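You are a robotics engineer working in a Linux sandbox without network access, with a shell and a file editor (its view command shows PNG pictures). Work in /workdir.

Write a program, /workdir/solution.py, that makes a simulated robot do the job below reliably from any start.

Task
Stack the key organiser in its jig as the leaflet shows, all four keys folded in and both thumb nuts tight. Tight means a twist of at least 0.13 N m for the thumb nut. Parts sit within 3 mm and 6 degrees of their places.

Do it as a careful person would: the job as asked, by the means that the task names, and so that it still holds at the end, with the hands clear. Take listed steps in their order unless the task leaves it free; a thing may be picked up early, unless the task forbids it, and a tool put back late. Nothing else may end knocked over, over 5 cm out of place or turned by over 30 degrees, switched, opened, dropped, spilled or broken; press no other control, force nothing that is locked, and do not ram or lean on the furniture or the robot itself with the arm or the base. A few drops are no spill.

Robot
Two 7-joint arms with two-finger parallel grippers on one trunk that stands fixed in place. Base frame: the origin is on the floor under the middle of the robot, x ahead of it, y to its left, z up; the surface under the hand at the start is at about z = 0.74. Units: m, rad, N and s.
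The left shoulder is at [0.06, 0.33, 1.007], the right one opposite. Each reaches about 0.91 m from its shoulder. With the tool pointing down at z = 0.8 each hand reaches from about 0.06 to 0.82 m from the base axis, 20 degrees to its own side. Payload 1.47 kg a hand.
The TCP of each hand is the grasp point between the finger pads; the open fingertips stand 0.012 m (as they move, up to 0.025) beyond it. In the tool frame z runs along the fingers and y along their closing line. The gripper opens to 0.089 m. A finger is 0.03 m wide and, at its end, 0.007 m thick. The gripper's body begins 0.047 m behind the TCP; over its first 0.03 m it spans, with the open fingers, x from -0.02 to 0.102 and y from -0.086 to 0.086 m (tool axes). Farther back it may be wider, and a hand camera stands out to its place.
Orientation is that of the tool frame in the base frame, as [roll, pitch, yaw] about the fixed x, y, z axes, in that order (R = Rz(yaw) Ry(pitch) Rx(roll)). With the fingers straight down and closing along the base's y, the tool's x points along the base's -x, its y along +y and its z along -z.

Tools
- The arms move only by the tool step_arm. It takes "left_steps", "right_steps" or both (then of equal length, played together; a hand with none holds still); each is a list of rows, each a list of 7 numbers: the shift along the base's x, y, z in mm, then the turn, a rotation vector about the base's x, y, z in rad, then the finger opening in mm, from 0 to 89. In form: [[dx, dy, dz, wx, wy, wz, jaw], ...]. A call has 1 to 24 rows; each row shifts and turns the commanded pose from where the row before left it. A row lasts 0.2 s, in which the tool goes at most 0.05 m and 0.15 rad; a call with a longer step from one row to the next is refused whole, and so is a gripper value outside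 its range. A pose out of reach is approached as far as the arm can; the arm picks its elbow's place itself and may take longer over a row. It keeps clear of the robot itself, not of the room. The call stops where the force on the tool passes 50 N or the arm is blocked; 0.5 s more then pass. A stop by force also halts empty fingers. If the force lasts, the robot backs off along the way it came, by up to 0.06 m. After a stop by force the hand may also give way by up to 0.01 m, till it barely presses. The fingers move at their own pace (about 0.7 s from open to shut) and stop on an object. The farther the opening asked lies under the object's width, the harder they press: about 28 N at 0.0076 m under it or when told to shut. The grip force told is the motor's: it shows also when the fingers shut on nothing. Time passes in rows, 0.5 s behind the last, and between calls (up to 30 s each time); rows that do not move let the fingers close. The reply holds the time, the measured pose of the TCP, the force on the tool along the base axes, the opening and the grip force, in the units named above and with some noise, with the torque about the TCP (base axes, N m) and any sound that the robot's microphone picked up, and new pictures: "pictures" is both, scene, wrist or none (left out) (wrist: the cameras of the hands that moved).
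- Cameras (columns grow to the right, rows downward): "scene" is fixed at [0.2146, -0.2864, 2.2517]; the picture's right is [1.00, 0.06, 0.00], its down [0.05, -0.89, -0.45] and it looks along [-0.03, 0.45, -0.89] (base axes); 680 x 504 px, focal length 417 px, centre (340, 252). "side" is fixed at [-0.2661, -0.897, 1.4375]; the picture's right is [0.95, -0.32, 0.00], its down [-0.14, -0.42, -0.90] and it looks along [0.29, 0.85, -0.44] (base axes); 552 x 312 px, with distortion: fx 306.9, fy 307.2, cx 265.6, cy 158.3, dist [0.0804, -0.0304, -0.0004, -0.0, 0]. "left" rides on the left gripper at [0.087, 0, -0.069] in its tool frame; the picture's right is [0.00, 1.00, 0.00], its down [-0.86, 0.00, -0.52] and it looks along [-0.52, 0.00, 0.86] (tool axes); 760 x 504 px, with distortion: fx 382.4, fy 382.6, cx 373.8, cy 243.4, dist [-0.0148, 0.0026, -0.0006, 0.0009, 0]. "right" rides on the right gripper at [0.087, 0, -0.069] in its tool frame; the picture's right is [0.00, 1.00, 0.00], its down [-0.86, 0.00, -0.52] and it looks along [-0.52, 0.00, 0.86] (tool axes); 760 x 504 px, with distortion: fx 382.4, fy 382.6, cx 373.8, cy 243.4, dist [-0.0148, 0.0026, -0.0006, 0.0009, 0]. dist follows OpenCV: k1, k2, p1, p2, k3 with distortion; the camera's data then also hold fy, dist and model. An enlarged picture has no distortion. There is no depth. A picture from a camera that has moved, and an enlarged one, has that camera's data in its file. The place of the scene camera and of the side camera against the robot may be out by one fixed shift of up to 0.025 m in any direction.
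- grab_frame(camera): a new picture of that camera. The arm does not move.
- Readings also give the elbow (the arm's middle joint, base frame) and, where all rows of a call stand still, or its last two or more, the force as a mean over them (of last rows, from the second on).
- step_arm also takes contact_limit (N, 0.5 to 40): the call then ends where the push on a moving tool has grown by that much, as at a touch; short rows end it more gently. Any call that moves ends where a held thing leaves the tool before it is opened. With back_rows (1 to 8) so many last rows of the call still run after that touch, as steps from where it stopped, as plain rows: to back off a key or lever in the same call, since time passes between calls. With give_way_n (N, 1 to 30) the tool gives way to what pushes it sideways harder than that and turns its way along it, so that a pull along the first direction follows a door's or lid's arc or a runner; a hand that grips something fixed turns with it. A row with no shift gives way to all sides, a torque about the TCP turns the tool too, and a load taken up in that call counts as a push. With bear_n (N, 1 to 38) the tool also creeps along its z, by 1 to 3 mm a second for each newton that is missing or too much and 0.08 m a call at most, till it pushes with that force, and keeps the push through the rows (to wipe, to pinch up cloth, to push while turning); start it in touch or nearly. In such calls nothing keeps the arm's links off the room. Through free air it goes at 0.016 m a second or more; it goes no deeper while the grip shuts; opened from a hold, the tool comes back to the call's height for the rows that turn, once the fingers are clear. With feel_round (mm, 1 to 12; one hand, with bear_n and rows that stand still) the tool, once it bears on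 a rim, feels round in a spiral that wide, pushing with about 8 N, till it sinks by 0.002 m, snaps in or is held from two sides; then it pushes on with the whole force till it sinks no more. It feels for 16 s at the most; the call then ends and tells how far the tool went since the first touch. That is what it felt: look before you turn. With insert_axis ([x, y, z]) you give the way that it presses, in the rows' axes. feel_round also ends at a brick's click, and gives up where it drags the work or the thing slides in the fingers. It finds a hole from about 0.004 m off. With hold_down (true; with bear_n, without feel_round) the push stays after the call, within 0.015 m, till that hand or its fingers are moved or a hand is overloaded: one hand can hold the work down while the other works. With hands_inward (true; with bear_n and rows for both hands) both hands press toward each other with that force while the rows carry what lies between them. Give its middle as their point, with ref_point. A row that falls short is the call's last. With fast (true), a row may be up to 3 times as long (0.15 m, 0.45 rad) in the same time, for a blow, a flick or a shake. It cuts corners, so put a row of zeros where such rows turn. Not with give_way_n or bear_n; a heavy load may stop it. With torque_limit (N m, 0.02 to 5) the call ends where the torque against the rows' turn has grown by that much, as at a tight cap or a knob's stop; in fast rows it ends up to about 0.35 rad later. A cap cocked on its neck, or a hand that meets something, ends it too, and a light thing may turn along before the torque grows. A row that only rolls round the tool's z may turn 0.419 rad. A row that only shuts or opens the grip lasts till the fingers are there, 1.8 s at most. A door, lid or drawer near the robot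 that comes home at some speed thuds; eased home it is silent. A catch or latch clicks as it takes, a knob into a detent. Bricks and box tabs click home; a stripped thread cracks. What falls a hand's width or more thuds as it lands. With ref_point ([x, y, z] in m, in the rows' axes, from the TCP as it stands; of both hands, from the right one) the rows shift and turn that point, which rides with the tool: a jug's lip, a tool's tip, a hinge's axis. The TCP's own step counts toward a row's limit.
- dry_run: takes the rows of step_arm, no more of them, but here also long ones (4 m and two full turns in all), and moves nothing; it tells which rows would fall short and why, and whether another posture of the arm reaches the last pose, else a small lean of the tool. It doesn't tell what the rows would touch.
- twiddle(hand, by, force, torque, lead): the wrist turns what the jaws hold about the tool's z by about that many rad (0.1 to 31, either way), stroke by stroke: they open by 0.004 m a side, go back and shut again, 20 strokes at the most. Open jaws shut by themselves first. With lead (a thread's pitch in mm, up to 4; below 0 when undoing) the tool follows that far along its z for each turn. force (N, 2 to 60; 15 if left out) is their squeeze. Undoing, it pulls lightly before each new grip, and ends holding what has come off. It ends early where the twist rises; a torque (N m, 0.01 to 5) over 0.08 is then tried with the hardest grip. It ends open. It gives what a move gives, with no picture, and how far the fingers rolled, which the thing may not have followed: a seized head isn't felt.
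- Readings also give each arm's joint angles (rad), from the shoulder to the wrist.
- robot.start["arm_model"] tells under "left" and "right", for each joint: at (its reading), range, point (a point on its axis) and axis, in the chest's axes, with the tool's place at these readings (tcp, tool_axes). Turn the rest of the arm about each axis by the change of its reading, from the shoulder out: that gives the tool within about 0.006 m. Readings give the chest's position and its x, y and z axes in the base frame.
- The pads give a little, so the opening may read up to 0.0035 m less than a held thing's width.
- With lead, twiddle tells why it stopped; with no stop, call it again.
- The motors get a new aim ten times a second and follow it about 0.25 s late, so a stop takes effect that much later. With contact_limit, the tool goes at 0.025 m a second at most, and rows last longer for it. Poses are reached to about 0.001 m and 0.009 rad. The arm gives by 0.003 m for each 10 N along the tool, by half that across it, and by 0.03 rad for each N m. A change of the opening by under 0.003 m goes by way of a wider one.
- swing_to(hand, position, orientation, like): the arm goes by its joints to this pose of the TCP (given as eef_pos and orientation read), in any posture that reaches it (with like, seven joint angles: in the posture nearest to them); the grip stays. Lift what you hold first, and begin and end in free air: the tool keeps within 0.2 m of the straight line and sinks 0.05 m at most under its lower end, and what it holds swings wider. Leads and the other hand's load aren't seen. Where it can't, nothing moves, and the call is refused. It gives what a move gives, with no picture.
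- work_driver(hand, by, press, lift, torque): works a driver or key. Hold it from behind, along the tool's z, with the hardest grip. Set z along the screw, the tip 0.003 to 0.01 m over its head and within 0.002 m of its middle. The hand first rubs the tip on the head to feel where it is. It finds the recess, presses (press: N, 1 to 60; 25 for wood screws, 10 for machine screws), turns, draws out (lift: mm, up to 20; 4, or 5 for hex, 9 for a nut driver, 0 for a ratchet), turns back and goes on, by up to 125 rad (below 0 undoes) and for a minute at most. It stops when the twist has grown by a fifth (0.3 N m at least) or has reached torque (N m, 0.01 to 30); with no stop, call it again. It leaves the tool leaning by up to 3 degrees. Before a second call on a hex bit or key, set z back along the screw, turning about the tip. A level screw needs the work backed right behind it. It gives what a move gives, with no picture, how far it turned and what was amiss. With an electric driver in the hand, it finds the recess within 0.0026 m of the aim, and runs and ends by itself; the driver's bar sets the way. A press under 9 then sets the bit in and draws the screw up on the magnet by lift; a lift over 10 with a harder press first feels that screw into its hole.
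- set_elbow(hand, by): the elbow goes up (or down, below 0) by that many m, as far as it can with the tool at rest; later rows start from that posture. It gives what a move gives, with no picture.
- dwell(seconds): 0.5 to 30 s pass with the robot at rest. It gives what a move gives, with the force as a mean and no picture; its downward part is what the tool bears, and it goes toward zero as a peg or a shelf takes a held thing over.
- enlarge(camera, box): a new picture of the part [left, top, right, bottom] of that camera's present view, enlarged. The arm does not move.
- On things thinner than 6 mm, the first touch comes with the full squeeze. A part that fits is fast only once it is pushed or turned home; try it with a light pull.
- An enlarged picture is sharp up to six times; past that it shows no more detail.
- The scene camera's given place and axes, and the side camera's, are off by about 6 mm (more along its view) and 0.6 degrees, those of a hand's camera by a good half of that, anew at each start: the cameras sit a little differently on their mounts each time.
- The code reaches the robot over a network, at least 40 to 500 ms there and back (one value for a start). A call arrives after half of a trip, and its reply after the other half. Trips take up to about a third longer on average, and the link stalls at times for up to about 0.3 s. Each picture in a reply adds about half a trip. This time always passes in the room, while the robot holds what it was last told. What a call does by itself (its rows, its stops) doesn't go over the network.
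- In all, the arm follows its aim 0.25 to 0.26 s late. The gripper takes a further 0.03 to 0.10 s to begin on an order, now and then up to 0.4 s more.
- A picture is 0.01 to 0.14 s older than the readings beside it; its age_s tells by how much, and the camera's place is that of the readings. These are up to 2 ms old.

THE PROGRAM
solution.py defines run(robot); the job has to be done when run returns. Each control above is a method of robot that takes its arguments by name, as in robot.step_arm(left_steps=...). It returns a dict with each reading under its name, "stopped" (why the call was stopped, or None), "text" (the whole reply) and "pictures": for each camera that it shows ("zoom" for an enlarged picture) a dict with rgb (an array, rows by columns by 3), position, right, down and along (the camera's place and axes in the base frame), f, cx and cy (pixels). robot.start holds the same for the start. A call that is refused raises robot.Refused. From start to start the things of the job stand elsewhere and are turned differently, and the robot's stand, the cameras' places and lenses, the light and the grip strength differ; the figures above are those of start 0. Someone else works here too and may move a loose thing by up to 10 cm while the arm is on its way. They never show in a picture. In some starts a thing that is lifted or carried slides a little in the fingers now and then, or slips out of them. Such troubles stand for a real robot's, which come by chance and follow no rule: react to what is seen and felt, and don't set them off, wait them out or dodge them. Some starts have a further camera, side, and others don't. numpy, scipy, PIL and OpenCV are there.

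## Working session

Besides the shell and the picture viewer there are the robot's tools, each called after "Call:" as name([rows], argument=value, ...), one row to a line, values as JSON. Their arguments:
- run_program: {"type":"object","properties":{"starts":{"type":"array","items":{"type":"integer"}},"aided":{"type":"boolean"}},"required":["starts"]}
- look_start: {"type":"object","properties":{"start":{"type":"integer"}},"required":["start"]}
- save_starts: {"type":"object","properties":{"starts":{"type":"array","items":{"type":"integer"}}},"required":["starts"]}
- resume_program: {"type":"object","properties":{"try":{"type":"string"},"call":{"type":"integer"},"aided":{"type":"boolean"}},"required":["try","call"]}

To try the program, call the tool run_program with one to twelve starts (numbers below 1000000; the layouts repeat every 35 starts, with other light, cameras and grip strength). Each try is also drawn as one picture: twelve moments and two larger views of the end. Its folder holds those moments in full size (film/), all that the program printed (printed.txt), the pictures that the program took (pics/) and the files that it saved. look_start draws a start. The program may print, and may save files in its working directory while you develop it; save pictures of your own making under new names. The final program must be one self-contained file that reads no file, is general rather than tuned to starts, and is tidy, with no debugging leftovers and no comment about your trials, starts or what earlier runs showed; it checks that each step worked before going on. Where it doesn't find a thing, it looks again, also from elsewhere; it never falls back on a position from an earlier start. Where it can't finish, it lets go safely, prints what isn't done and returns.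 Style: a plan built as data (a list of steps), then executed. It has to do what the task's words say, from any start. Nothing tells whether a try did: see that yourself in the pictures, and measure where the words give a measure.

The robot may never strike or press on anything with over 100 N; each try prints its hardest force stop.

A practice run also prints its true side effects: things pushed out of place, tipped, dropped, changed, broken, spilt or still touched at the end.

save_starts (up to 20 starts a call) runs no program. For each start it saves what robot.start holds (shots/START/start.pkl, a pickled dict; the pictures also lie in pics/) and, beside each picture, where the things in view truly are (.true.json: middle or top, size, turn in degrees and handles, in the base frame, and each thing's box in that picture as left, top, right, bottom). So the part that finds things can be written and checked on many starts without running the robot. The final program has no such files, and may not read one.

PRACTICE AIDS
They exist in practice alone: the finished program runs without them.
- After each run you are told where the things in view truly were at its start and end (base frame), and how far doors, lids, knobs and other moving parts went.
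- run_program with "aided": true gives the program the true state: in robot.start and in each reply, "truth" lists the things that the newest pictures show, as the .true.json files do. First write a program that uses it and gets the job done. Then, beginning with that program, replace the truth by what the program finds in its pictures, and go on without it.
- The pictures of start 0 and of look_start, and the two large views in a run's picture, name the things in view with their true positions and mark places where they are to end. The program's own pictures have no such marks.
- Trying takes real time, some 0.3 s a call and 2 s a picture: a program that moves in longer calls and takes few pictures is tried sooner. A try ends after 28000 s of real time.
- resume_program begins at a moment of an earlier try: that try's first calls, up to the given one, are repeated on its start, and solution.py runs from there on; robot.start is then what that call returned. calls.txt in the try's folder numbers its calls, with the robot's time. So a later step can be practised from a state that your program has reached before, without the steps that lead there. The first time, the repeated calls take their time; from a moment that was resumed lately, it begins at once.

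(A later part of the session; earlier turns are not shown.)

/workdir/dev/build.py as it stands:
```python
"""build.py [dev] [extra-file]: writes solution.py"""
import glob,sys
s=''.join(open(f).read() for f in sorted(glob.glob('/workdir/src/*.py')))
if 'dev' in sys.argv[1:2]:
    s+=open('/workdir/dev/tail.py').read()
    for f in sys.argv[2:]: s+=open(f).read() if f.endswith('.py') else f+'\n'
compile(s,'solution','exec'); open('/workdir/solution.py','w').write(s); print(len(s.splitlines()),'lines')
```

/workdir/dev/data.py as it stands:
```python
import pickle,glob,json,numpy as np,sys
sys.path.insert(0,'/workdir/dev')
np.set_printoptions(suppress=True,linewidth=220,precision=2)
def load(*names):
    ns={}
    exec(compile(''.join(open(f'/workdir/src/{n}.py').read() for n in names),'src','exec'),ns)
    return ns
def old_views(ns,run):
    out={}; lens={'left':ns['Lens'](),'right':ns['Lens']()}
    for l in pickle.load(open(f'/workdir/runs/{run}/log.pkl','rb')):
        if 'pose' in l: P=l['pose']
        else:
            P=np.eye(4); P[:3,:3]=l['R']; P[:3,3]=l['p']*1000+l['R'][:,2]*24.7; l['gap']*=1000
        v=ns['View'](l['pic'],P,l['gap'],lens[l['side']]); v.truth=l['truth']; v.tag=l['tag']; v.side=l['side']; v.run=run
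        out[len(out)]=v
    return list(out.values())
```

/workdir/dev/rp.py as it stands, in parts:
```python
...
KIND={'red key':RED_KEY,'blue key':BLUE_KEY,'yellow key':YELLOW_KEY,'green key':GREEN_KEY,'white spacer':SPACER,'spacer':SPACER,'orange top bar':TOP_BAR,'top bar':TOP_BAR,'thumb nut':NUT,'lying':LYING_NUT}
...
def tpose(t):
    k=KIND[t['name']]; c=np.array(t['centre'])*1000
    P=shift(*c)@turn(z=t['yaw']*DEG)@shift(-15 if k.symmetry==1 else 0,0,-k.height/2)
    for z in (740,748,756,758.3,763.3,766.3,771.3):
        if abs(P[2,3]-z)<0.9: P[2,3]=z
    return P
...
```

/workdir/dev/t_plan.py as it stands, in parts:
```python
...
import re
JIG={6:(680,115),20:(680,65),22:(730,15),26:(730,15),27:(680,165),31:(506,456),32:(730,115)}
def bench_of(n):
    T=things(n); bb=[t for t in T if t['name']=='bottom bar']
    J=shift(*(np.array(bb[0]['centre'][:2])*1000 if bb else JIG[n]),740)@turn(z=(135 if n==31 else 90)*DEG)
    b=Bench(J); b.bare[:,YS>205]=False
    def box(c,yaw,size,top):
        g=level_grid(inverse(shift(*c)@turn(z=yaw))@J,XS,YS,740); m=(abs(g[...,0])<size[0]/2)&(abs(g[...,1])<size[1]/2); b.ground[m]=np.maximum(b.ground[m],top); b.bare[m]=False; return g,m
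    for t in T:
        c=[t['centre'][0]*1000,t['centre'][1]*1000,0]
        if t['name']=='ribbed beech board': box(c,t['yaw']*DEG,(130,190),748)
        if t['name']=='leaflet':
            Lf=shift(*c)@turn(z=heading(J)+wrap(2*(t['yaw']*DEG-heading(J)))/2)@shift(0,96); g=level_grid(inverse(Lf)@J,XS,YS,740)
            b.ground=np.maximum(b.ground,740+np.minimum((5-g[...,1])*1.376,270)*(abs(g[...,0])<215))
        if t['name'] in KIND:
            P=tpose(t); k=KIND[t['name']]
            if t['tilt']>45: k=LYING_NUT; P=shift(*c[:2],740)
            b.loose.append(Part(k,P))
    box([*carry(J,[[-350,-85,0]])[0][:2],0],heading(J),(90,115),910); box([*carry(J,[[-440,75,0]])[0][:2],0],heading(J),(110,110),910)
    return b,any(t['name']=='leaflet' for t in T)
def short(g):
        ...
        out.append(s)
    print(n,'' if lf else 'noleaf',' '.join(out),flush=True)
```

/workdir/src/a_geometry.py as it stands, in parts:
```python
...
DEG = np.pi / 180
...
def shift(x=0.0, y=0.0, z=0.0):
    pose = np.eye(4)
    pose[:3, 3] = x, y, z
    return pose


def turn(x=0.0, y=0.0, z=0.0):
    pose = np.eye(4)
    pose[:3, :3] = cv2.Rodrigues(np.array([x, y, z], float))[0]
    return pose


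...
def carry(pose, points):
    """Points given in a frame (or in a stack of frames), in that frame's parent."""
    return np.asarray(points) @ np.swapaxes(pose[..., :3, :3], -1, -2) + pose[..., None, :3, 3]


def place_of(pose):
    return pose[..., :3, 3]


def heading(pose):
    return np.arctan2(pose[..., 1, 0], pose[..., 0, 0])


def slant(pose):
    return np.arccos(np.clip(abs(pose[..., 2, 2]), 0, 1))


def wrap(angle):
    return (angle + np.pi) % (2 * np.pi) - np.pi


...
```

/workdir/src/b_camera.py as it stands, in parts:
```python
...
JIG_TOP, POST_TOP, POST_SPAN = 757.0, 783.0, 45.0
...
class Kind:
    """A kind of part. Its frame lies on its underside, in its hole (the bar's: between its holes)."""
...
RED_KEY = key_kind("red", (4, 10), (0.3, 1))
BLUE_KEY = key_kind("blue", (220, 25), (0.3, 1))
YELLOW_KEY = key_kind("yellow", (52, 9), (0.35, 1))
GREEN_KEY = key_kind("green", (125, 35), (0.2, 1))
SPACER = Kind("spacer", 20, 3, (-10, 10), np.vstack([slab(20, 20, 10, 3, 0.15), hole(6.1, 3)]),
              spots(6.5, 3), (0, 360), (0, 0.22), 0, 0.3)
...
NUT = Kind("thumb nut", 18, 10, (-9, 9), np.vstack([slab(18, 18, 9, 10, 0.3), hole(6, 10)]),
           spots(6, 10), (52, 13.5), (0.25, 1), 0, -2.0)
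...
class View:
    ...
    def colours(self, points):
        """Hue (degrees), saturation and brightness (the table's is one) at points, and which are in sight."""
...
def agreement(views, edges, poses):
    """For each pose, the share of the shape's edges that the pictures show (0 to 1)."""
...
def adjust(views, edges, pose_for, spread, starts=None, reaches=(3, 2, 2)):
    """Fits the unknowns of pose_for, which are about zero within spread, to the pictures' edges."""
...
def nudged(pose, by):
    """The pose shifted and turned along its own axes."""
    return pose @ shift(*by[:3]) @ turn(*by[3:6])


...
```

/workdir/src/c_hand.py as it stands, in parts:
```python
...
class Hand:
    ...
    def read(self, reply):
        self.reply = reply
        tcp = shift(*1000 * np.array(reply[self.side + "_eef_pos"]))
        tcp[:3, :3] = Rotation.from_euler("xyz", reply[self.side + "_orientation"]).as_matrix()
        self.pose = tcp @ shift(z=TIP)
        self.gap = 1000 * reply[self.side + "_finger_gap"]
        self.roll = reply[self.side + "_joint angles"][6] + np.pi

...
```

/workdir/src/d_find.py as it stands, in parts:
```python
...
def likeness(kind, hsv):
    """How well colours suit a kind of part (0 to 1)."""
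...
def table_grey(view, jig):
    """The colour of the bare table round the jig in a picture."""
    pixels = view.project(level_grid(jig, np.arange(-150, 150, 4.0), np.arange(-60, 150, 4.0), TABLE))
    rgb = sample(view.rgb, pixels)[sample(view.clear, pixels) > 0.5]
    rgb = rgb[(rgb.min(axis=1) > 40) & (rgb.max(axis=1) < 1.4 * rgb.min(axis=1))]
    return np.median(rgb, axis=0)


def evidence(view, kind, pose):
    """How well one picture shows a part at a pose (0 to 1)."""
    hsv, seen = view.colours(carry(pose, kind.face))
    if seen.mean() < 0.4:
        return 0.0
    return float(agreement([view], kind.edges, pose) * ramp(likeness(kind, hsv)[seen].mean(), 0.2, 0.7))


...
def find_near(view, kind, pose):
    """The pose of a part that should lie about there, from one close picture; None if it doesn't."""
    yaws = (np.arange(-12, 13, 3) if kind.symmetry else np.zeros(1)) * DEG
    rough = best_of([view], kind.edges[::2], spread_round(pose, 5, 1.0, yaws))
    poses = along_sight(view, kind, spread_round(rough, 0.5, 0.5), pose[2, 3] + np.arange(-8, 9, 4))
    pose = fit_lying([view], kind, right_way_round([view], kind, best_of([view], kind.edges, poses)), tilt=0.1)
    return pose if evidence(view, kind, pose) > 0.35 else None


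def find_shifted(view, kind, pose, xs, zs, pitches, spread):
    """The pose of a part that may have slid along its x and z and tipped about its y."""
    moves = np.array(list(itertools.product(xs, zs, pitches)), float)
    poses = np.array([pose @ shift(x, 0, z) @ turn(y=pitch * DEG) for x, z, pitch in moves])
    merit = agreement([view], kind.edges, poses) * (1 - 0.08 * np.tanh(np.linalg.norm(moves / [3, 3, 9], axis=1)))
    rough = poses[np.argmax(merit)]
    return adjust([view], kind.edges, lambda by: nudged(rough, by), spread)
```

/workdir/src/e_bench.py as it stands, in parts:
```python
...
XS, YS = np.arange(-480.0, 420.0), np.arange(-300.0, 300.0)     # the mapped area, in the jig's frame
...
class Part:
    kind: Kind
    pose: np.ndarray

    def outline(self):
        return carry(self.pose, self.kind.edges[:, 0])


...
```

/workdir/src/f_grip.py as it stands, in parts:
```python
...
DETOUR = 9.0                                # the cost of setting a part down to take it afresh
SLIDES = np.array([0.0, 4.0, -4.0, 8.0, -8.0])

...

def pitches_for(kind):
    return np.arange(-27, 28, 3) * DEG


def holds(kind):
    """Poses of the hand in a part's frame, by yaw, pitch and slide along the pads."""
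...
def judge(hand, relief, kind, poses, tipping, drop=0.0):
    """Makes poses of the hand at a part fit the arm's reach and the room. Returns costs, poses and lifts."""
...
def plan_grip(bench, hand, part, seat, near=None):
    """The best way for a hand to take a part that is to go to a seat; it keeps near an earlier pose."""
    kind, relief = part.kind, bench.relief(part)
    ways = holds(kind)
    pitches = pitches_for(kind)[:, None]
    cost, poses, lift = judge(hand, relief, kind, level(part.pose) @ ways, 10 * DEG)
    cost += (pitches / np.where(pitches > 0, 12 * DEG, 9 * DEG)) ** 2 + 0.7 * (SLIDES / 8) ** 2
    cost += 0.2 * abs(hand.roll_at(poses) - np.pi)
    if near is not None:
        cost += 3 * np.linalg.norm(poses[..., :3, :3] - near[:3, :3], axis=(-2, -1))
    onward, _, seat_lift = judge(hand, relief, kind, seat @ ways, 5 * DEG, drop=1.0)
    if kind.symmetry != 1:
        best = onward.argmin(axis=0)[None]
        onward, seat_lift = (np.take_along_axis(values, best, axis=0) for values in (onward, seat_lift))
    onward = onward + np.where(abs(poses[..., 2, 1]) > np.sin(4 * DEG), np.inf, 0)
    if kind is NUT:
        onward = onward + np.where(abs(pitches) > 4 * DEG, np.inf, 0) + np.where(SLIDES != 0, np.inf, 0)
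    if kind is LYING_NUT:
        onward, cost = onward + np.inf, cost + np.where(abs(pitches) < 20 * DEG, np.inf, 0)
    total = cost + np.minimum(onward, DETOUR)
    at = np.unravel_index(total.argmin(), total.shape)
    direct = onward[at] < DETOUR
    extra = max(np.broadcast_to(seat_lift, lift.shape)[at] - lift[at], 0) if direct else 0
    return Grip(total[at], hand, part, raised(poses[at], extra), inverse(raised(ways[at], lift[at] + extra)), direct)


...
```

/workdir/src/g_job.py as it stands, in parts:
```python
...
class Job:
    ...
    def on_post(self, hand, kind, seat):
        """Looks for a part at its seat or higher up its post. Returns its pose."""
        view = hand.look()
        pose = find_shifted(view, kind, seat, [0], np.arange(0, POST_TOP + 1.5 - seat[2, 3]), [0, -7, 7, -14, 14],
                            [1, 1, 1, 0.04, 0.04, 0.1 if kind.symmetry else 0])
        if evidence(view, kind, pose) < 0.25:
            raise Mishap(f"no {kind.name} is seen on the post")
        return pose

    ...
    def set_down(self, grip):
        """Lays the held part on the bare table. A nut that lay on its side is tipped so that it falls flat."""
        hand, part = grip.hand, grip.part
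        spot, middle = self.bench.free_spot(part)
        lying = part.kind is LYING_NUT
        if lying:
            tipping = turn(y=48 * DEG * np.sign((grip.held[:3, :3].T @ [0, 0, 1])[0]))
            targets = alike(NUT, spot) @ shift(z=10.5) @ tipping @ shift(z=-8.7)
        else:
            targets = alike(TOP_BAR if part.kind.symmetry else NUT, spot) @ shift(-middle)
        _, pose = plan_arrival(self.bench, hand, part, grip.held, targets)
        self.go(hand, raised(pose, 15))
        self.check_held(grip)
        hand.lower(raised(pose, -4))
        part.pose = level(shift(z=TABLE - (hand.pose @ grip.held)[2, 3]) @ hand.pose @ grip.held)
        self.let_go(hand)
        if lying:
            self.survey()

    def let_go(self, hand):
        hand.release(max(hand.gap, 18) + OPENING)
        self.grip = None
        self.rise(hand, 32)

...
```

```bash
cd /workdir; python3 - <<'E'
p='/workdir/src/f_grip.py'; s=open(p).read()
s=s.replace("onward, _, seat_lift = judge(hand, relief, kind, seat @ ways, 5 * DEG, drop=1.0)\n","""onward, seated, seat_lift = judge(hand, relief, kind, seat @ ways, 5 * DEG, drop=1.0)
    if kind is NUT:
        onward += (slant(seated) / (1.2 * DEG)) ** 2 + np.where(SLIDES != 0, np.inf, 0)
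""")
s=s.replace("""    if kind is NUT:
        onward = onward + np.where(abs(pitches) > 4 * DEG, np.inf, 0) + np.where(SLIDES != 0, np.inf, 0)
""","")
s=s.replace("    total = cost + np.minimum(onward, DETOUR)\n","    detour = 5 * DETOUR if part.laid_down else DETOUR\n    total = cost + np.minimum(onward, detour)\n").replace("direct = onward[at] < DETOUR","direct = onward[at] < detour")
s=s.replace("def pitches_for(kind):\n    return np.arange(-27, 28, 3) * DEG\n\n\n","").replace("pitches_for(kind)","PITCHES").replace("SLIDES = np","PITCHES = np.array([0, 2, 4, 6, 9, 12, 15, 18, 21, 24, 27, -2, -4, -6, -9, -12, -15, -18, -21, -24, -27]) * DEG\nSLIDES = np")
open(p,'w').write(s)
p='/workdir/src/e_bench.py'; s=open(p).read()
s=s.replace("    pose: np.ndarray\n\n    def outline","    pose: np.ndarray\n    laid_down: bool = False                 # whether it has been put on the table to be taken afresh\n\n    def outline")
open(p,'w').write(s)
p='/workdir/src/g_job.py'; s=open(p).read()
s=s.replace("        self.let_go(hand)\n        if lying:","        part.laid_down = True\n        self.let_go(hand)\n        if lying:")
open(p,'w').write(s)
p='/workdir/dev/t_plan.py'; s=open(p).read()
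s=s.replace("27:(680,165)","27:(730,115)").replace("    return b,any","    if not any(t['name']=='leaflet' for t in T): b.ground=np.maximum(b.ground,740+np.minimum((-92-YS)*1.376,270)*(abs(XS[:,None]-33)<215))\n    return b,any").replace("s+='>'","s+='>'; part.laid_down=True").replace("-G[2,0]","G[2,0]").replace("'' if lf else 'noleaf',","")
open(p,'w').write(s)
E
cd dev; cat > t_close.py <<'E'
from rp import *
import data
ns=globals(); V=data.old_views(ns,'014_start0'); M=pickle.load(open('mount0.pkl','rb')); J=shift(680,65,740)@turn(z=90*DEG)
V[0].lens.mount=M['left']; V[8].lens.mount=M['right']; V[0].lens.grey=table_grey(V[3],J); V[8].lens.grey=table_grey(V[15],J)
rng=np.random.default_rng(0); ims=[]
for v in V:
    c=[t for t in v.truth if t['name'] in KIND and (t['name'][:3]==v.tag[-3:] or v.tag=='nut_on' and t['name']=='thumb nut')]
    t=min(c,key=lambda t:np.linalg.norm(np.array(t['centre'][:2])*1000-v.pose[:2,3])); k=KIND[t['name']]; P=tpose(t); t0=time.time()
    if v.tag[:3] in('far','nea'):
        g=shift(*rng.uniform(-3,3,2))@P@turn(z=rng.uniform(-6,6)*DEG); r=find_near(v,k,g)
    elif v.tag[:3] in('hel','nut'):
        if not k.symmetry: P=shift(*place_of(P))@turn(z=heading(v.pose))
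        g=P@shift(rng.uniform(-3,3),0,rng.uniform(-2,2)); r=find_shifted(v,k,g,np.arange(-8,9),np.arange(-4,5),np.arange(-24,25,6),[1.5,.7,1.5,0,0,.03 if k.symmetry else 0])
    else:
        r=find_shifted(v,k,P,[0],np.arange(0,POST_TOP+1.5-P[2,3]),[0,-7,7,-14,14],[1,1,1,.04,.04,.1 if k.symmetry else 0])
    if r is None: print(v.tag,'NONE'); continue
    print(v.tag.ljust(10),place_of(r)-place_of(P),f'yaw {wrap(heading(r)-heading(P))/DEG*bool(k.symmetry):.1f} slant {slant(r)/DEG:.1f}/{t["tilt"]} agree {agreement([v],k.edges,r):.2f} ev {evidence(v,k,r):.2f} {time.time()-t0:.1f}s')
E
python3 t_close.py; python3 t_plan.py 1 2 5 8 12 13 22 26 27 28
```

```text
far_red    [ 0.13 -0.57  0.  ] yaw -0.7 slant 0.0/0 agree 0.53 ev 0.53 0.1s
near_red   [ 0.17 -0.64  0.  ] yaw -0.6 slant 0.0/0 agree 0.58 ev 0.58 0.0s
held_red   [ 0.47 -0.56  0.31] yaw 0.0 slant 0.0/1 agree 0.57 ev 0.57 0.1s
after_red  [ 0.13 -0.16  0.41] yaw -0.3 slant 1.6/0 agree 0.61 ev 0.61 0.0s
far_blu    [-0.2  -0.75  0.  ] yaw -0.3 slant 0.0/0 agree 0.69 ev 0.69 0.1s
near_blu   [ 0.09 -0.91  0.  ] yaw -0.4 slant 0.0/0 agree 0.70 ev 0.70 0.1s
held_blu   [-0.53  1.19  0.63] yaw -0.4 slant 0.0/0 agree 0.67 ev 0.67 0.1s
after_blu  [-0.33  0.64  0.04] yaw -0.5 slant 1.6/0 agree 0.70 ev 0.70 0.0s
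far_whi    [ 0.5 -0.4  0. ] yaw -0.0 slant 0.0/0 agree 0.80 ev 0.80 0.0s
near_whi   [ 0.5  -0.33  0.  ] yaw -0.0 slant 0.0/0 agree 0.82 ev 0.82 0.0s
held_whi   [0.96 0.45 0.82] yaw 0.0 slant 6.0/2 agree 0.56 ev 0.05 0.1s
after_whi  [ 0.54  0.17 -0.21] yaw 0.0 slant 0.5/0 agree 0.69 ev 0.69 0.0s
far_whi    [-0.13  0.04  0.  ] yaw 0.0 slant 0.0/0 agree 0.87 ev 0.87 0.0s
near_whi   [ 0.12 -0.18  0.  ] yaw 0.0 slant 0.0/0 agree 0.86 ev 0.86 0.0s
held_whi   [ 0.34 -0.35 -0.5 ] yaw 0.0 slant 0.0/1 agree 0.70 ev 0.10 0.1s
after_whi  [ 0.41  0.27 -0.21] yaw 0.0 slant 0.5/0 agree 0.79 ev 0.79 0.0s
far_yel    [-0.14  0.19  0.  ] yaw -0.3 slant 0.0/0 agree 0.74 ev 0.74 0.1s
near_yel   [-0.32  0.3   0.  ] yaw 0.2 slant 0.0/0 agree 0.62 ev 0.62 0.1s
held_yel   [-0.37 -1.13 -1.4 ] yaw 0.4 slant 0.0/0 agree 0.65 ev 0.00 0.1s
after_yel  [-0.31 -0.07  0.19] yaw -0.3 slant 0.6/0 agree 0.66 ev 0.66 0.0s
far_gre    [-0.59 -0.47  0.  ] yaw 0.4 slant 0.0/0 agree 0.71 ev 0.71 0.0s
near_gre   [ 0.02 -0.09  0.  ] yaw -0.2 slant 0.0/0 agree 0.66 ev 0.66 0.1s
held_gre   [ 0.14 -1.46  1.62] yaw 0.0 slant 0.0/1 agree 0.61 ev 0.61 0.1s
after_gre  [0.02 0.39 0.27] yaw -0.2 slant 0.7/0 agree 0.71 ev 0.71 0.0s
far_ora    [-0.04 -0.22  0.  ] yaw 0.4 slant 0.0/0 agree 0.76 ev 0.76 0.0s
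near_ora   [-0.12 -0.23  0.  ] yaw 0.4 slant 0.0/0 agree 0.71 ev 0.71 0.0s
held_ora   [-0.08 -0.41 -0.48] yaw -0.1 slant 0.0/1 agree 0.68 ev 0.68 0.1s
after_ora  [0.47 0.48 0.22] yaw -0.0 slant 0.8/0 agree 0.69 ev 0.69 0.0s
far_thu    [ 0.02 -0.21  0.  ] yaw -0.0 slant 0.0/0 agree 0.73 ev 0.73 0.0s
near_thu   [ 0.13 -0.38  0.  ] yaw -0.0 slant 0.0/0 agree 0.64 ev 0.64 0.0s
held_thu   [ 0.41  0.54 -1.04] yaw 0.0 slant 0.0/0 agree 0.57 ev 0.57 0.1s
nut_on     [ 0.09  2.31 -3.  ] yaw 0.0 slant 0.0/1 agree 0.70 ev 0.70 0.1s
1 re:L2 bl:L12x-4 sp:R4 sp:R-0 ye:L2 gr:L12 to:R-0 th:R-0 th:L6>R-0
2 re:L-0 bl:L-0 sp:L-0 sp:L-0 ye:L-0 gr:L-0 to:L6 th:L-0 th:R-2>L-0
5 re:L2 bl:L12x-4 sp:R4 sp:R-0 ye:R6 gr:L12 to:R-0 th:R-0 th:L9x-8>R-0
8 re:L4 bl:L21x-8(8)[t3] sp:L15 sp:R9 ye:L6 gr:L21x8(5) to:R18x5 th:L2(4) th:R15>R4(17)
12 re:L-0 bl:L4 sp:L12x8 sp:R12x8 ye:L-0 gr:L4 to:R24/6x-4(15)>L-0 th:L-0 th:L-0[t2]
13 re:L-0 bl:L-0 sp:L9x4 sp:R-4 ye:L-0 gr:L-0 to:R9 th:L-0 th:R-27x3(16)>L-0
22 re:L4 bl:L9>R9x-4[t2] sp:R15x-8 sp:R9 ye:L6 gr:L-0>R9x-4[t2] to:R18x5 th:L2(4) th:L-0>R4(17)
26 re:L4 bl:L24x-8(7) sp:L15x8 sp:R9 ye:L6 gr:L21x8(5) to:R18x5 th:R-0>L2(4) th:FAIL
27 re:L-0 bl:L-2 sp:L2 sp:L6 ye:L-0 gr:L-2 to:L24/2x5(6) th:L-0 th:R-15(6)>L-0[t2]
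28 re:L-0 bl:L-0 sp:L9x4 sp:R-4 ye:L-0 gr:L-0 to:R9 th:L-0(4) th:R-12x-7>L-0
```

```bash
cd /workdir; python3 - <<'E'
p='/workdir/src/d_find.py'; s=open(p).read()
s=s.replace('''    return pose if evidence(view, kind, pose) > 0.35 else None
''','''    hsv, _ = view.colours(carry(pose, kind.face))
    mistaken = kind in KEYS and max(likeness(key, hsv).mean() for key in KEYS) > likeness(kind, hsv).mean() + 0.4
    return pose if agreement([view], kind.edges, pose) > 0.38 and not mistaken else None
''')
s=s.replace('''    rough = poses[np.argmax(merit)]
    return adjust([view], kind.edges, lambda by: nudged(rough, by), spread)
''','''    rough = poses[np.argmax(merit)]
    if np.linalg.norm(moves[np.argmax(merit)] / [1, 1, 3]) < 2.5:
        return adjust([view], kind.edges, lambda by: nudged(pose, by), np.multiply(spread, [1, 1, 0.4, 1, 1, 1]), [rough])
    return adjust([view], kind.edges, lambda by: nudged(rough, by), spread)
''')
open(p,'w').write(s)
p='/workdir/src/b_camera.py'; s=open(p).read()
s=s.replace('SPACER = Kind(','KEYS = RED_KEY, BLUE_KEY, YELLOW_KEY, GREEN_KEY\nSPACER = Kind(')
open(p,'w').write(s)
p='/workdir/src/g_job.py'; s=open(p).read()
s=s.replace("if evidence(view, kind, pose) < 0.25:","if agreement([view], kind.edges, pose) < 0.3:")
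open(p,'w').write(s)
E
cd dev; python3 t_close.py | grep -E "held|NONE"; cd ..; python3 dev/build.py dev
```

```text
held_red   [ 0.49 -1.    0.73] yaw -0.0 slant 0.0/1 agree 0.56 ev 0.56 0.1s
held_blu   [-0.57 -0.64 -1.05] yaw -0.4 slant 0.0/0 agree 0.68 ev 0.68 0.1s
held_whi   [0.26 0.1  0.59] yaw 0.0 slant 0.0/2 agree 0.50 ev 0.04 0.1s
held_whi   [ 0.42 -0.29 -0.38] yaw 0.0 slant 0.0/1 agree 0.69 ev 0.11 0.1s
held_yel   [-0.4  -0.64 -0.8 ] yaw 0.6 slant 0.0/0 agree 0.65 ev 0.00 0.1s
held_gre   [ 0.08 -0.61  0.7 ] yaw 0.0 slant 0.0/1 agree 0.60 ev 0.60 0.1s
held_ora   [-0.07 -0.52 -0.84] yaw -0.1 slant 0.0/1 agree 0.68 ev 0.68 0.1s
held_thu   [ 0.5  -0.15 -0.13] yaw 0.0 slant 0.0/0 agree 0.59 ev 0.59 0.1s
1261 lines
```

Call:
run_program(starts=[70,75,78,47], aided=true)

```text
start 70: the program ran to its end; ended at 1218 s after 417 calls; force stops 0; side effects: none; picture: runs/017_start70/film.png
truly, at the start (base frame, m): red key middle [0.579, 0.259, 0.758], turned -93.0 degrees; blue key middle [0.671, 0.255, 0.758], turned -93.0 degrees; yellow key middle [0.533, 0.261, 0.758], turned -93.0 degrees; green key middle [0.625, 0.257, 0.758], turned -93.0 degrees; white spacer middle [0.677, -0.113, 0.757], turned -93.0 degrees; white spacer middle [0.673, -0.173, 0.757], turned -93.0 degrees; orange top bar middle [0.731, -0.146, 0.758], turned -93.0 degrees; thumb nut middle [0.735, 0.059, 0.745], turned -5.0 degrees; thumb nut middle [0.605, 0.034, 0.745], turned -11.0 degrees; ribbed beech board middle [0.602, 0.258, 0.748], turned -93.0 degrees; ribbed beech board middle [0.665, -0.143, 0.748], turned -93.0 degrees; camera middle [0.605, -0.355, 0.781], turned -90.0 degrees; bottom bar middle [0.68, 0.065, 0.768], turned -90.0 degrees
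truly, at the end (base frame, m): red key middle [0.68, 0.094, 0.761], turned -90.0 degrees; blue key middle [0.681, 0.036, 0.761], turned 88.0 degrees; yellow key middle [0.68, 0.094, 0.769], turned -90.0 degrees; green key middle [0.681, 0.036, 0.769], turned 86.0 degrees; white spacer middle [0.68, 0.11, 0.765], turned -74.0 degrees; white spacer middle [0.68, 0.021, 0.765], turned -82.0 degrees; orange top bar middle [0.68, 0.066, 0.773], turned -90.0 degrees; thumb nut middle [0.74, 0.066, 0.745], turned 2.0 degrees; thumb nut middle [0.68, 0.11, 0.78], turned -29.0 degrees; camera middle [0.605, -0.355, 0.781], turned -90.0 degrees; ribbed beech board middle [0.602, 0.258, 0.748], turned -93.0 degrees; blue plug middle [0.72, -0.452, 0.746], turned 0.0 degrees
  376 see_held [ 0.1 -0.   0.2] h0 s0
  400 feel 24.1
  400 insert True [ 1.6  0.7 -0.3] F[0.8, -0.2, 0.3]
  404 on_post [ 0.3  1.  -0. ] h-1 s12
The green key has not gone down to its seat; taking it again.
While trying to put the green key on the right post: the green key is not in the fingers.
  459 find_parts [680.   65.1 740. ] h90 s0 | thu[735  59 740] thu[605  34 740] top[ 730 -147  756] gre[681  21 766]
  497 pick l green key c0.3 direct slant0 held[-0.   0.  -0.3] gap21.8 roll114
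  499 see_held [-2.8 -0.1  3.3] h-179 s0
  509 feel 9.0
  513 feel 7.2
  513 insert True [ 0.5 -0.1 -0.8] F[-0.7, 1.1, 0.4]
  518 on_post [-0.3 -0.4  0. ] h-1 s1
  546 pick r top bar c1.3 direct slant9 held[ 0.   0.  -2.8] gap22.0 roll108
  552 see_held [-0.3  0.2 -2.7] h0 s9
  557 insert True [ 0.4 -0.4 -0.4] F[0.0, 0.9, 0.3]
  562 on_post [-0.3 -0.2  0.1] h-0 s1
  569 set_jaw 22.0
  589 set_jaw 22.1
  610 pick l thumb nut c4.5 direct slant0 held[ 0.6 -0.   7.6] gap16.7 roll178
  615 see_held [0.2 0.2 7.4] h-120 s0
  620 insert True [0.6 0.  4.6] F[0.2, 0.4, -0.5]
  659 turn_nut False rolled 12.008 [45.3 -0.2 45.9] s0.5 None
  663 on_post [ 0.3 -1.5  0.2] h-0 s1
  724 turn_nut False rolled 13.998 [44.5  0.2 37.3] s0.8 None
  778 turn_nut True rolled 12.13 [45.1 -0.1 37.6] s1.3 
  783 on_post [0.1 0.1 0. ] h-0 s1
While trying to start a nut on the right post: the thumb nut is not in the fingers.
  828 find_parts [680.   65.1 740. ] h90 s0 | thu[735  53 740]
While trying to start a nut on the right post: the thumb nut is not in the fingers.
  885 find_parts [680.   65.1 740. ] h90 s0 | thu[735  55 740]
While trying to start a nut on the right post: the thumb nut is not in the fingers.
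  938 find_parts [680.   65.1 740. ] h90 s0 | thu[735  55 740]
While trying to start a nut on the right post: the thumb nut is not in the fingers.
  1000 find_parts [680.   65.1 740. ] h90 s0 | thu[735  60 740]
While trying to start a nut on the right post: the thumb nut is not in the fingers.
  1057 find_parts [680.   65.1 740. ] h90 s0 | thu[735  60 740]
While trying to start a nut on the right post: the thumb nut is not in the fingers.
  1111 find_parts [680.   65.1 740. ] h90 s0 | thu[735  60 740]
While trying to start a nut on the right post: the thumb nut is not in the fingers.
  1172 find_parts [680.   65.1 740. ] h90 s0 | thu[741  64 740]
While trying to start a nut on the right post: the thumb nut is not in the fingers.
Not done: start a nut on the right post; tighten the right nut.

start 75: the program ran to its end; ended at 970 s after 373 calls; force stops 0; side effects: none; picture: runs/017_start75/film.png
truly, at the start (base frame, m): red key middle [0.597, 0.172, 0.758], turned -83.0 degrees; blue key middle [0.688, 0.183, 0.758], turned -83.0 degrees; yellow key middle [0.551, 0.167, 0.758], turned -83.0 degrees; green key middle [0.642, 0.178, 0.758], turned -83.0 degrees; white spacer middle [0.687, -0.199, 0.757], turned -96.0 degrees; white spacer middle [0.681, -0.258, 0.757], turned -96.0 degrees; orange top bar middle [0.739, -0.234, 0.758], turned -96.0 degrees; thumb nut middle [0.718, 0.043, 0.745], turned -180.0 degrees; thumb nut middle [0.614, -0.054, 0.745], turned -91.0 degrees; camera middle [0.605, -0.455, 0.781], turned -90.0 degrees; ribbed beech board middle [0.674, -0.227, 0.748], turned -96.0 degrees; ribbed beech board middle [0.619, 0.175, 0.748], turned -83.0 degrees; bottom bar middle [0.68, -0.035, 0.768], turned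 -90.0 degrees; microphone middle [0.77, -0.385, 0.82], turned -90.0 degrees
truly, at the end (base frame, m): orange top bar middle [0.68, -0.034, 0.773], turned -90.0 degrees; thumb nut middle [0.718, 0.043, 0.745], turned -180.0 degrees; thumb nut middle [0.587, -0.136, 0.745], turned -80.0 degrees; camera middle [0.605, -0.455, 0.781], turned -90.0 degrees; ribbed beech board middle [0.619, 0.175, 0.748], turned -83.0 degrees
 True [ 0.6 -0.   0.6] F[0.5, 1.2, 0.4]
  350 on_post [0.1 0.2 0.1] h0 s1
  368 pick r spacer c0.0 direct slant0 held[-0.3  0.   0.6] gap19.9 roll185
  373 see_held [-0.5  0.2  0.7] h-80 s0
  379 insert True [ 0.6 -1.   0.1] F[0.3, -0.8, 0.3]
  384 on_post [ 0.5 -0.6 -0.1] h-0 s0
  412 pick l yellow key c0.3 direct slant2 held[ 0.  -0.  -1.2] gap22.1 roll114
  419 see_held [ 0.8  0.1 -1.1] h0 s2
  424 insert True [ 0.6 -0.8 -0.1] F[0.9, -1.1, -0.3]
  429 on_post [ 0.6 -0.6  0. ] h0 s2
  450 pick l green key c4.0 direct slant9 held[-3.9 -0.  -1. ] gap22.0 roll111
  461 see_held [-7.4 -0.  -0.7] h-0 s9
  469 feel 8.8
  469 insert True [-1.2 -0.4 -2. ] F[-0.2, -1.0, 1.8]
  474 on_post [ 1.5 -0.5 -0.2] h0 s0
  499 pick r top bar c0.3 direct slant0 held[-0.3 -0.  -0.9] gap22.3 roll104
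  505 see_held [-0.1 -0.1 -0.6] h-180 s0
  510 insert True [ 1.1  0.2 -0.5] F[-1.1, 0.5, 1.9]
  515 on_post [-0.4  0.2  0. ] h-0 s1
  522 set_jaw 22.1
  532 set_jaw 21.9
  554 pick r thumb nut c4.8 direct slant0 held[-0.3  0.   7.1] gap16.8 roll177
While trying to start a nut on the left post: stopped in row 7 (right hand): the held thing left the tool; the commanded pose is now the measured one.
  588 find_parts [680.  -34.9 740. ] h90 s0 | thu[718  43 740] LY[ 598 -110  740]
  616 pick r thumb nut c12.3 VIA slant21 held[-3.8 -0.   9.4] gap16.7 roll123
  655 find_parts [680.  -34.9 740. ] h90 s0 | thu[596 -31 740] thu[718  43 740]
  655 set_down [595.2 -40.4 740. ] h-90 s0
While trying to start a nut on the left post: the thumb nut is not in the fingers.
  710 find_parts [680.  -34.9 740. ] h90 s0 | thu[598 -34 740] thu[718  43 740]
While trying to start a nut on the left post: the thumb nut is not in the fingers.
  767 find_parts [680.  -34.9 740. ] h90 s0 | thu[718  43 740] thu[604 -41 740]
While trying to start a nut on the left post: the thumb nut is not where it was seen.
  820 find_parts [680.  -34.9 740. ] h90 s0 | thu[ 586 -135  740] thu[718  43 740]
While trying to start a nut on the left post: the thumb nut is not in the fingers.
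  875 find_parts [680.  -34.9 740. ] h90 s0 | thu[ 586 -135  740] thu[718  43 740]
While trying to start a nut on the left post: the thumb nut is not in the fingers.
  934 find_parts [680.  -34.9 740. ] h90 s0 | thu[718  43 740] thu[ 587 -135  740]
While trying to start a nut on the left post: the thumb nut is not in the fingers.
Not done: start a nut on the left post; tighten the left nut; start a nut on the right post; tighten the right nut.

start 78: the program ran to its end; ended at 478 s after 223 calls; force stops 0; side effects: none; picture: runs/017_start78/film.png
truly, at the start (base frame, m): red key middle [0.638, 0.165, 0.758], turned -82.0 degrees; blue key middle [0.729, 0.177, 0.758], turned -82.0 degrees; yellow key middle [0.593, 0.159, 0.758], turned -82.0 degrees; green key middle [0.684, 0.171, 0.758], turned -82.0 degrees; white spacer middle [0.672, -0.158, 0.757], turned -85.0 degrees; white spacer middle [0.677, -0.217, 0.757], turned -85.0 degrees; orange top bar middle [0.73, -0.183, 0.758], turned -85.0 degrees; thumb nut middle [0.797, -0.087, 0.745], turned -87.0 degrees; thumb nut middle [0.575, -0.152, 0.753], turned 1.0 degrees; ribbed beech board middle [0.665, -0.188, 0.748], turned -85.0 degrees; ribbed beech board middle [0.661, 0.168, 0.748], turned -82.0 degrees; camera middle [0.655, -0.405, 0.781], turned -90.0 degrees
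truly, at the end (base frame, m): red key middle [0.73, 0.044, 0.761], turned -91.0 degrees; blue key middle [0.734, -0.015, 0.761], turned 74.0 degrees; yellow key middle [0.729, 0.044, 0.769], turned -90.0 degrees; green key middle [0.729, -0.015, 0.769], turned 91.0 degrees; white spacer middle [0.73, 0.06, 0.765], turned -86.0 degrees; white spacer middle [0.729, -0.03, 0.765], turned -81.0 degrees; orange top bar middle [0.729, 0.014, 0.773], turned -90.0 degrees; thumb nut middle [0.797, -0.087, 0.745], turned -87.0 degrees; thumb nut middle [0.579, -0.153, 0.753], turned 1.0 degrees; camera middle [0.655, -0.405, 0.781], turned -90.0 degrees
  60 find_parts [730.   14.9 740. ] h90 s0 | spa[ 672 -158  756] spa[ 677 -217  756] thu[797 -87 740] thu[ 576 -152  748] top[ 730 -183  756] yel[591 173 756] blu[727 192 756] gre[682 186 756] red[636 179 756]
  98 pick l red key c1.0 direct slant4 held[-0.2  0.  -0.3] gap22.0 roll112
  103 see_held [-0.1 -0.1 -0.3] h-0 s4
  111 feel 23.3
  111 insert True [1.2 0.5 0.9] F[-0.5, -0.3, 1.4]
  115 on_post [ 0.2 -0.1  0. ] h0 s1
  132 pick l blue key c8.5 direct slant21 held[-7.6  0.   2.1] gap21.8 roll289
  143 see_held [-7.6 -0.3  1.8] h-180 s21
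  148 insert True [0.1 0.2 1.9] F[-0.5, 0.4, -0.1]
  152 on_post [-1.   0.5  0. ] h-1 s0
  166 pick l spacer c2.9 direct slant16 held[-0.1  0.   0.5] gap19.9 roll178
  171 see_held [-0.  -0.3  0.7] h-129 s15
  176 insert True [-0.3  0.1  0.9] F[-0.2, -0.2, 0.6]
  180 on_post [0.3 0.2 0.1] h-0 s1
  202 pick r spacer c0.6 direct slant9 held[0.  0.  1.3] gap19.9 roll180
  207 see_held [-0.  -0.   1.5] h-80 s9
  217 feel 6.2
While trying to put a spacer on the right post: the spacer is not in the fingers.
  246 find_parts [730.   14.9 740. ] h90 s0 | thu[ 575 -152  748] spa[730 -30 765] thu[797 -87 740] top[ 730 -183  756] yel[591 173 756] gre[682 185 756]
  277 pick r spacer c2.9 direct slant4 held[4.2 0.  1.8] gap19.5 roll184
  279 see_held [ 3.9 -0.   1.7] h-70 s4
  284 insert True [-0.1 -0.4 -0.3] F[-0.7, 0.3, 0.5]
  287 on_post [ 0.1 -0.5 -0.1] h-0 s0
  306 pick l yellow key c1.0 direct slant6 held[-0.1  0.  -0.4] gap21.8 roll115
  312 see_held [ 0.3 -0.2 -0.4] h-0 s6
  319 feel 8.2
  319 insert True [ 0.7 -0.1 -0.1] F[-1.0, -1.3, 0.3]
  323 on_post [ 0.4 -0.3  0.1] h-0 s1
  341 pick l green key c5.3 direct slant21 held[ 8.1 -0.   0.9] gap22.0 roll291
  352 see_held [ 8.2 -0.2  1. ] h-179 s21
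  356 insert True [-0.  -0.9 -0.1] F[-0.7, 1.1, 2.1]
  361 on_post [-0.  -0.4  0. ] h-1 s0
  383 pick r top bar c3.7 direct slant18 held[ 4.4  0.  -1.5] gap22.4 roll97
  388 see_held [3.3 0.1 1.2] h0 s18
  393 insert True [ 0.1  0.8 -0.2] F[0.2, 0.6, 1.2]
  396 on_post [ 0.3  0.9 -0. ] h0 s1
  402 set_jaw 24.2
  412 set_jaw 24.1
  422 set_jaw 24.0
  430 set_jaw 23.9
  440 set_jaw 24.0
  449 set_jaw 23.8
  457 set_jaw 24.3
  466 set_jaw 24.1
Not done: fold the right keys fully in; fold the left keys fully in; start a nut on the left post; tighten the left nut; start a nut on the right post; tighten the right nut.

start 47: the program ran to its end; ended at 682 s after 234 calls; force stops 0; side effects: none; picture: runs/017_start47/film.png
truly, at the start (base frame, m): red key middle [0.661, 0.275, 0.758], turned -93.0 degrees; blue key middle [0.753, 0.271, 0.758], turned -93.0 degrees; yellow key middle [0.616, 0.277, 0.758], turned -93.0 degrees; green key middle [0.707, 0.273, 0.758], turned -93.0 degrees; white spacer middle [0.73, -0.06, 0.757], turned -90.0 degrees; white spacer middle [0.73, -0.12, 0.757], turned -90.0 degrees; orange top bar middle [0.786, -0.09, 0.758], turned -90.0 degrees; thumb nut middle [0.583, -0.072, 0.745], turned -16.0 degrees; thumb nut middle [0.608, 0.033, 0.745], turned 110.0 degrees; recorder middle [0.675, -0.615, 0.767], turned -90.0 degrees; ribbed beech board middle [0.684, 0.274, 0.748], turned -93.0 degrees
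truly, at the end (base frame, m): red key middle [0.734, 0.145, 0.761], turned -77.0 degrees; blue key middle [0.731, 0.086, 0.761], turned 87.0 degrees; yellow key middle [0.616, 0.277, 0.758], turned -93.0 degrees; green key middle [0.707, 0.273, 0.758], turned -93.0 degrees; white spacer middle [0.73, 0.161, 0.765], turned -78.0 degrees; white spacer middle [0.75, 0.089, 0.759], turned -109.0 degrees; orange top bar middle [0.786, -0.089, 0.758], turned -90.0 degrees; thumb nut middle [0.583, -0.072, 0.745], turned -16.0 degrees; thumb nut middle [0.608, 0.033, 0.745], turned 110.0 degrees; camera middle [0.655, -0.305, 0.781], turned -90.0 degrees; ribbed beech board middle [0.684, 0.274, 0.748], turned -93.0 degrees
4
  161 insert True [-0.6  0.2  0.9] F[-0.2, 0.1, 1.4]
  166 on_post [0.1 0.4 0.1] h0 s2
  182 pick l spacer c2.4 direct slant12 held[ 7.  -0.   0.8] gap18.7 roll180
  188 see_held [6.9 0.3 4.9] h-119 s12
  196 feel 18.3
  196 insert True [ 0.3 -1.  -2.9] F[0.0, 0.0, 1.7]
  200 on_post [-0.8 -0.6 -0. ] h-0 s1
  228 pick r spacer c3.2 direct slant15 held[8.  0.  1.7] gap18.3 roll187
  233 see_held [ 7.6  5.4 -0.2] h-82 s17
  257 feel 0.7
  265 feel 10.8
While trying to put a spacer on the right post: the spacer is not in the fingers.
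  297 find_parts [730.2 115.  740. ] h90 s0 | spa[735  82 763] thu[583 -72 740] thu[608  33 740] yel[616 292 756] gre[708 288 756] top[789 -90 748]
While trying to put a spacer on the right post: the spacer is not in the fingers.
  362 find_parts [730.2 115.  740. ] h90 s0 | thu[608  33 740] spa[735  82 763] thu[583 -72 740] top[786 -89 756] gre[708 287 756] yel[617 292 756]
While trying to put a spacer on the right post: the spacer is not in the fingers.
  430 find_parts [730.2 115.  740. ] h90 s0 | thu[583 -72 740] spa[735  82 762] yel[616 292 756] thu[609  37 744] top[786 -89 756] gre[708 288 756]
While trying to put a spacer on the right post: the spacer is not in the fingers.
  497 find_parts [730.2 115.  740. ] h90 s0 | thu[583 -72 740] thu[608  33 740] top[786 -89 756] yel[616 292 756] gre[708 287 756] spa[ 667 -252  743]
While trying to put a spacer on the right post: no spacer is seen where a hand can take it.
  539 find_parts [730.2 115.  740. ] h90 s0 | thu[609  33 740] thu[583 -72 740] top[786 -89 756] yel[617 292 756] gre[708 287 756] spa[ 637 -254  761]
While trying to put a spacer on the right post: no spacer is seen where a hand can take it.
  588 find_parts [730.2 115.  740. ] h90 s0 | thu[583 -72 740] thu[608  33 740] yel[616 292 756] top[786 -89 756] gre[708 288 756] spa[ 635 -257  748]
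While trying to put a spacer on the right post: no spacer is seen where a hand can take it.
  635 find_parts [730.2 115.  740. ] h90 s0 | thu[583 -72 740] thu[608  33 740] top[785 -89 756] yel[616 292 756] gre[708 288 756] spa[744  83 762]
While trying to put a spacer on the right post: the spacer is not in the fingers.
Not done: put a spacer on the right post; put the yellow key on the left post; put the green key on the right post; put the top bar on both posts; fold the right keys fully in; fold the left keys fully in; start a nut on the left post; tighten the left nut; start a nut on the right post; tighten the right nut.
```

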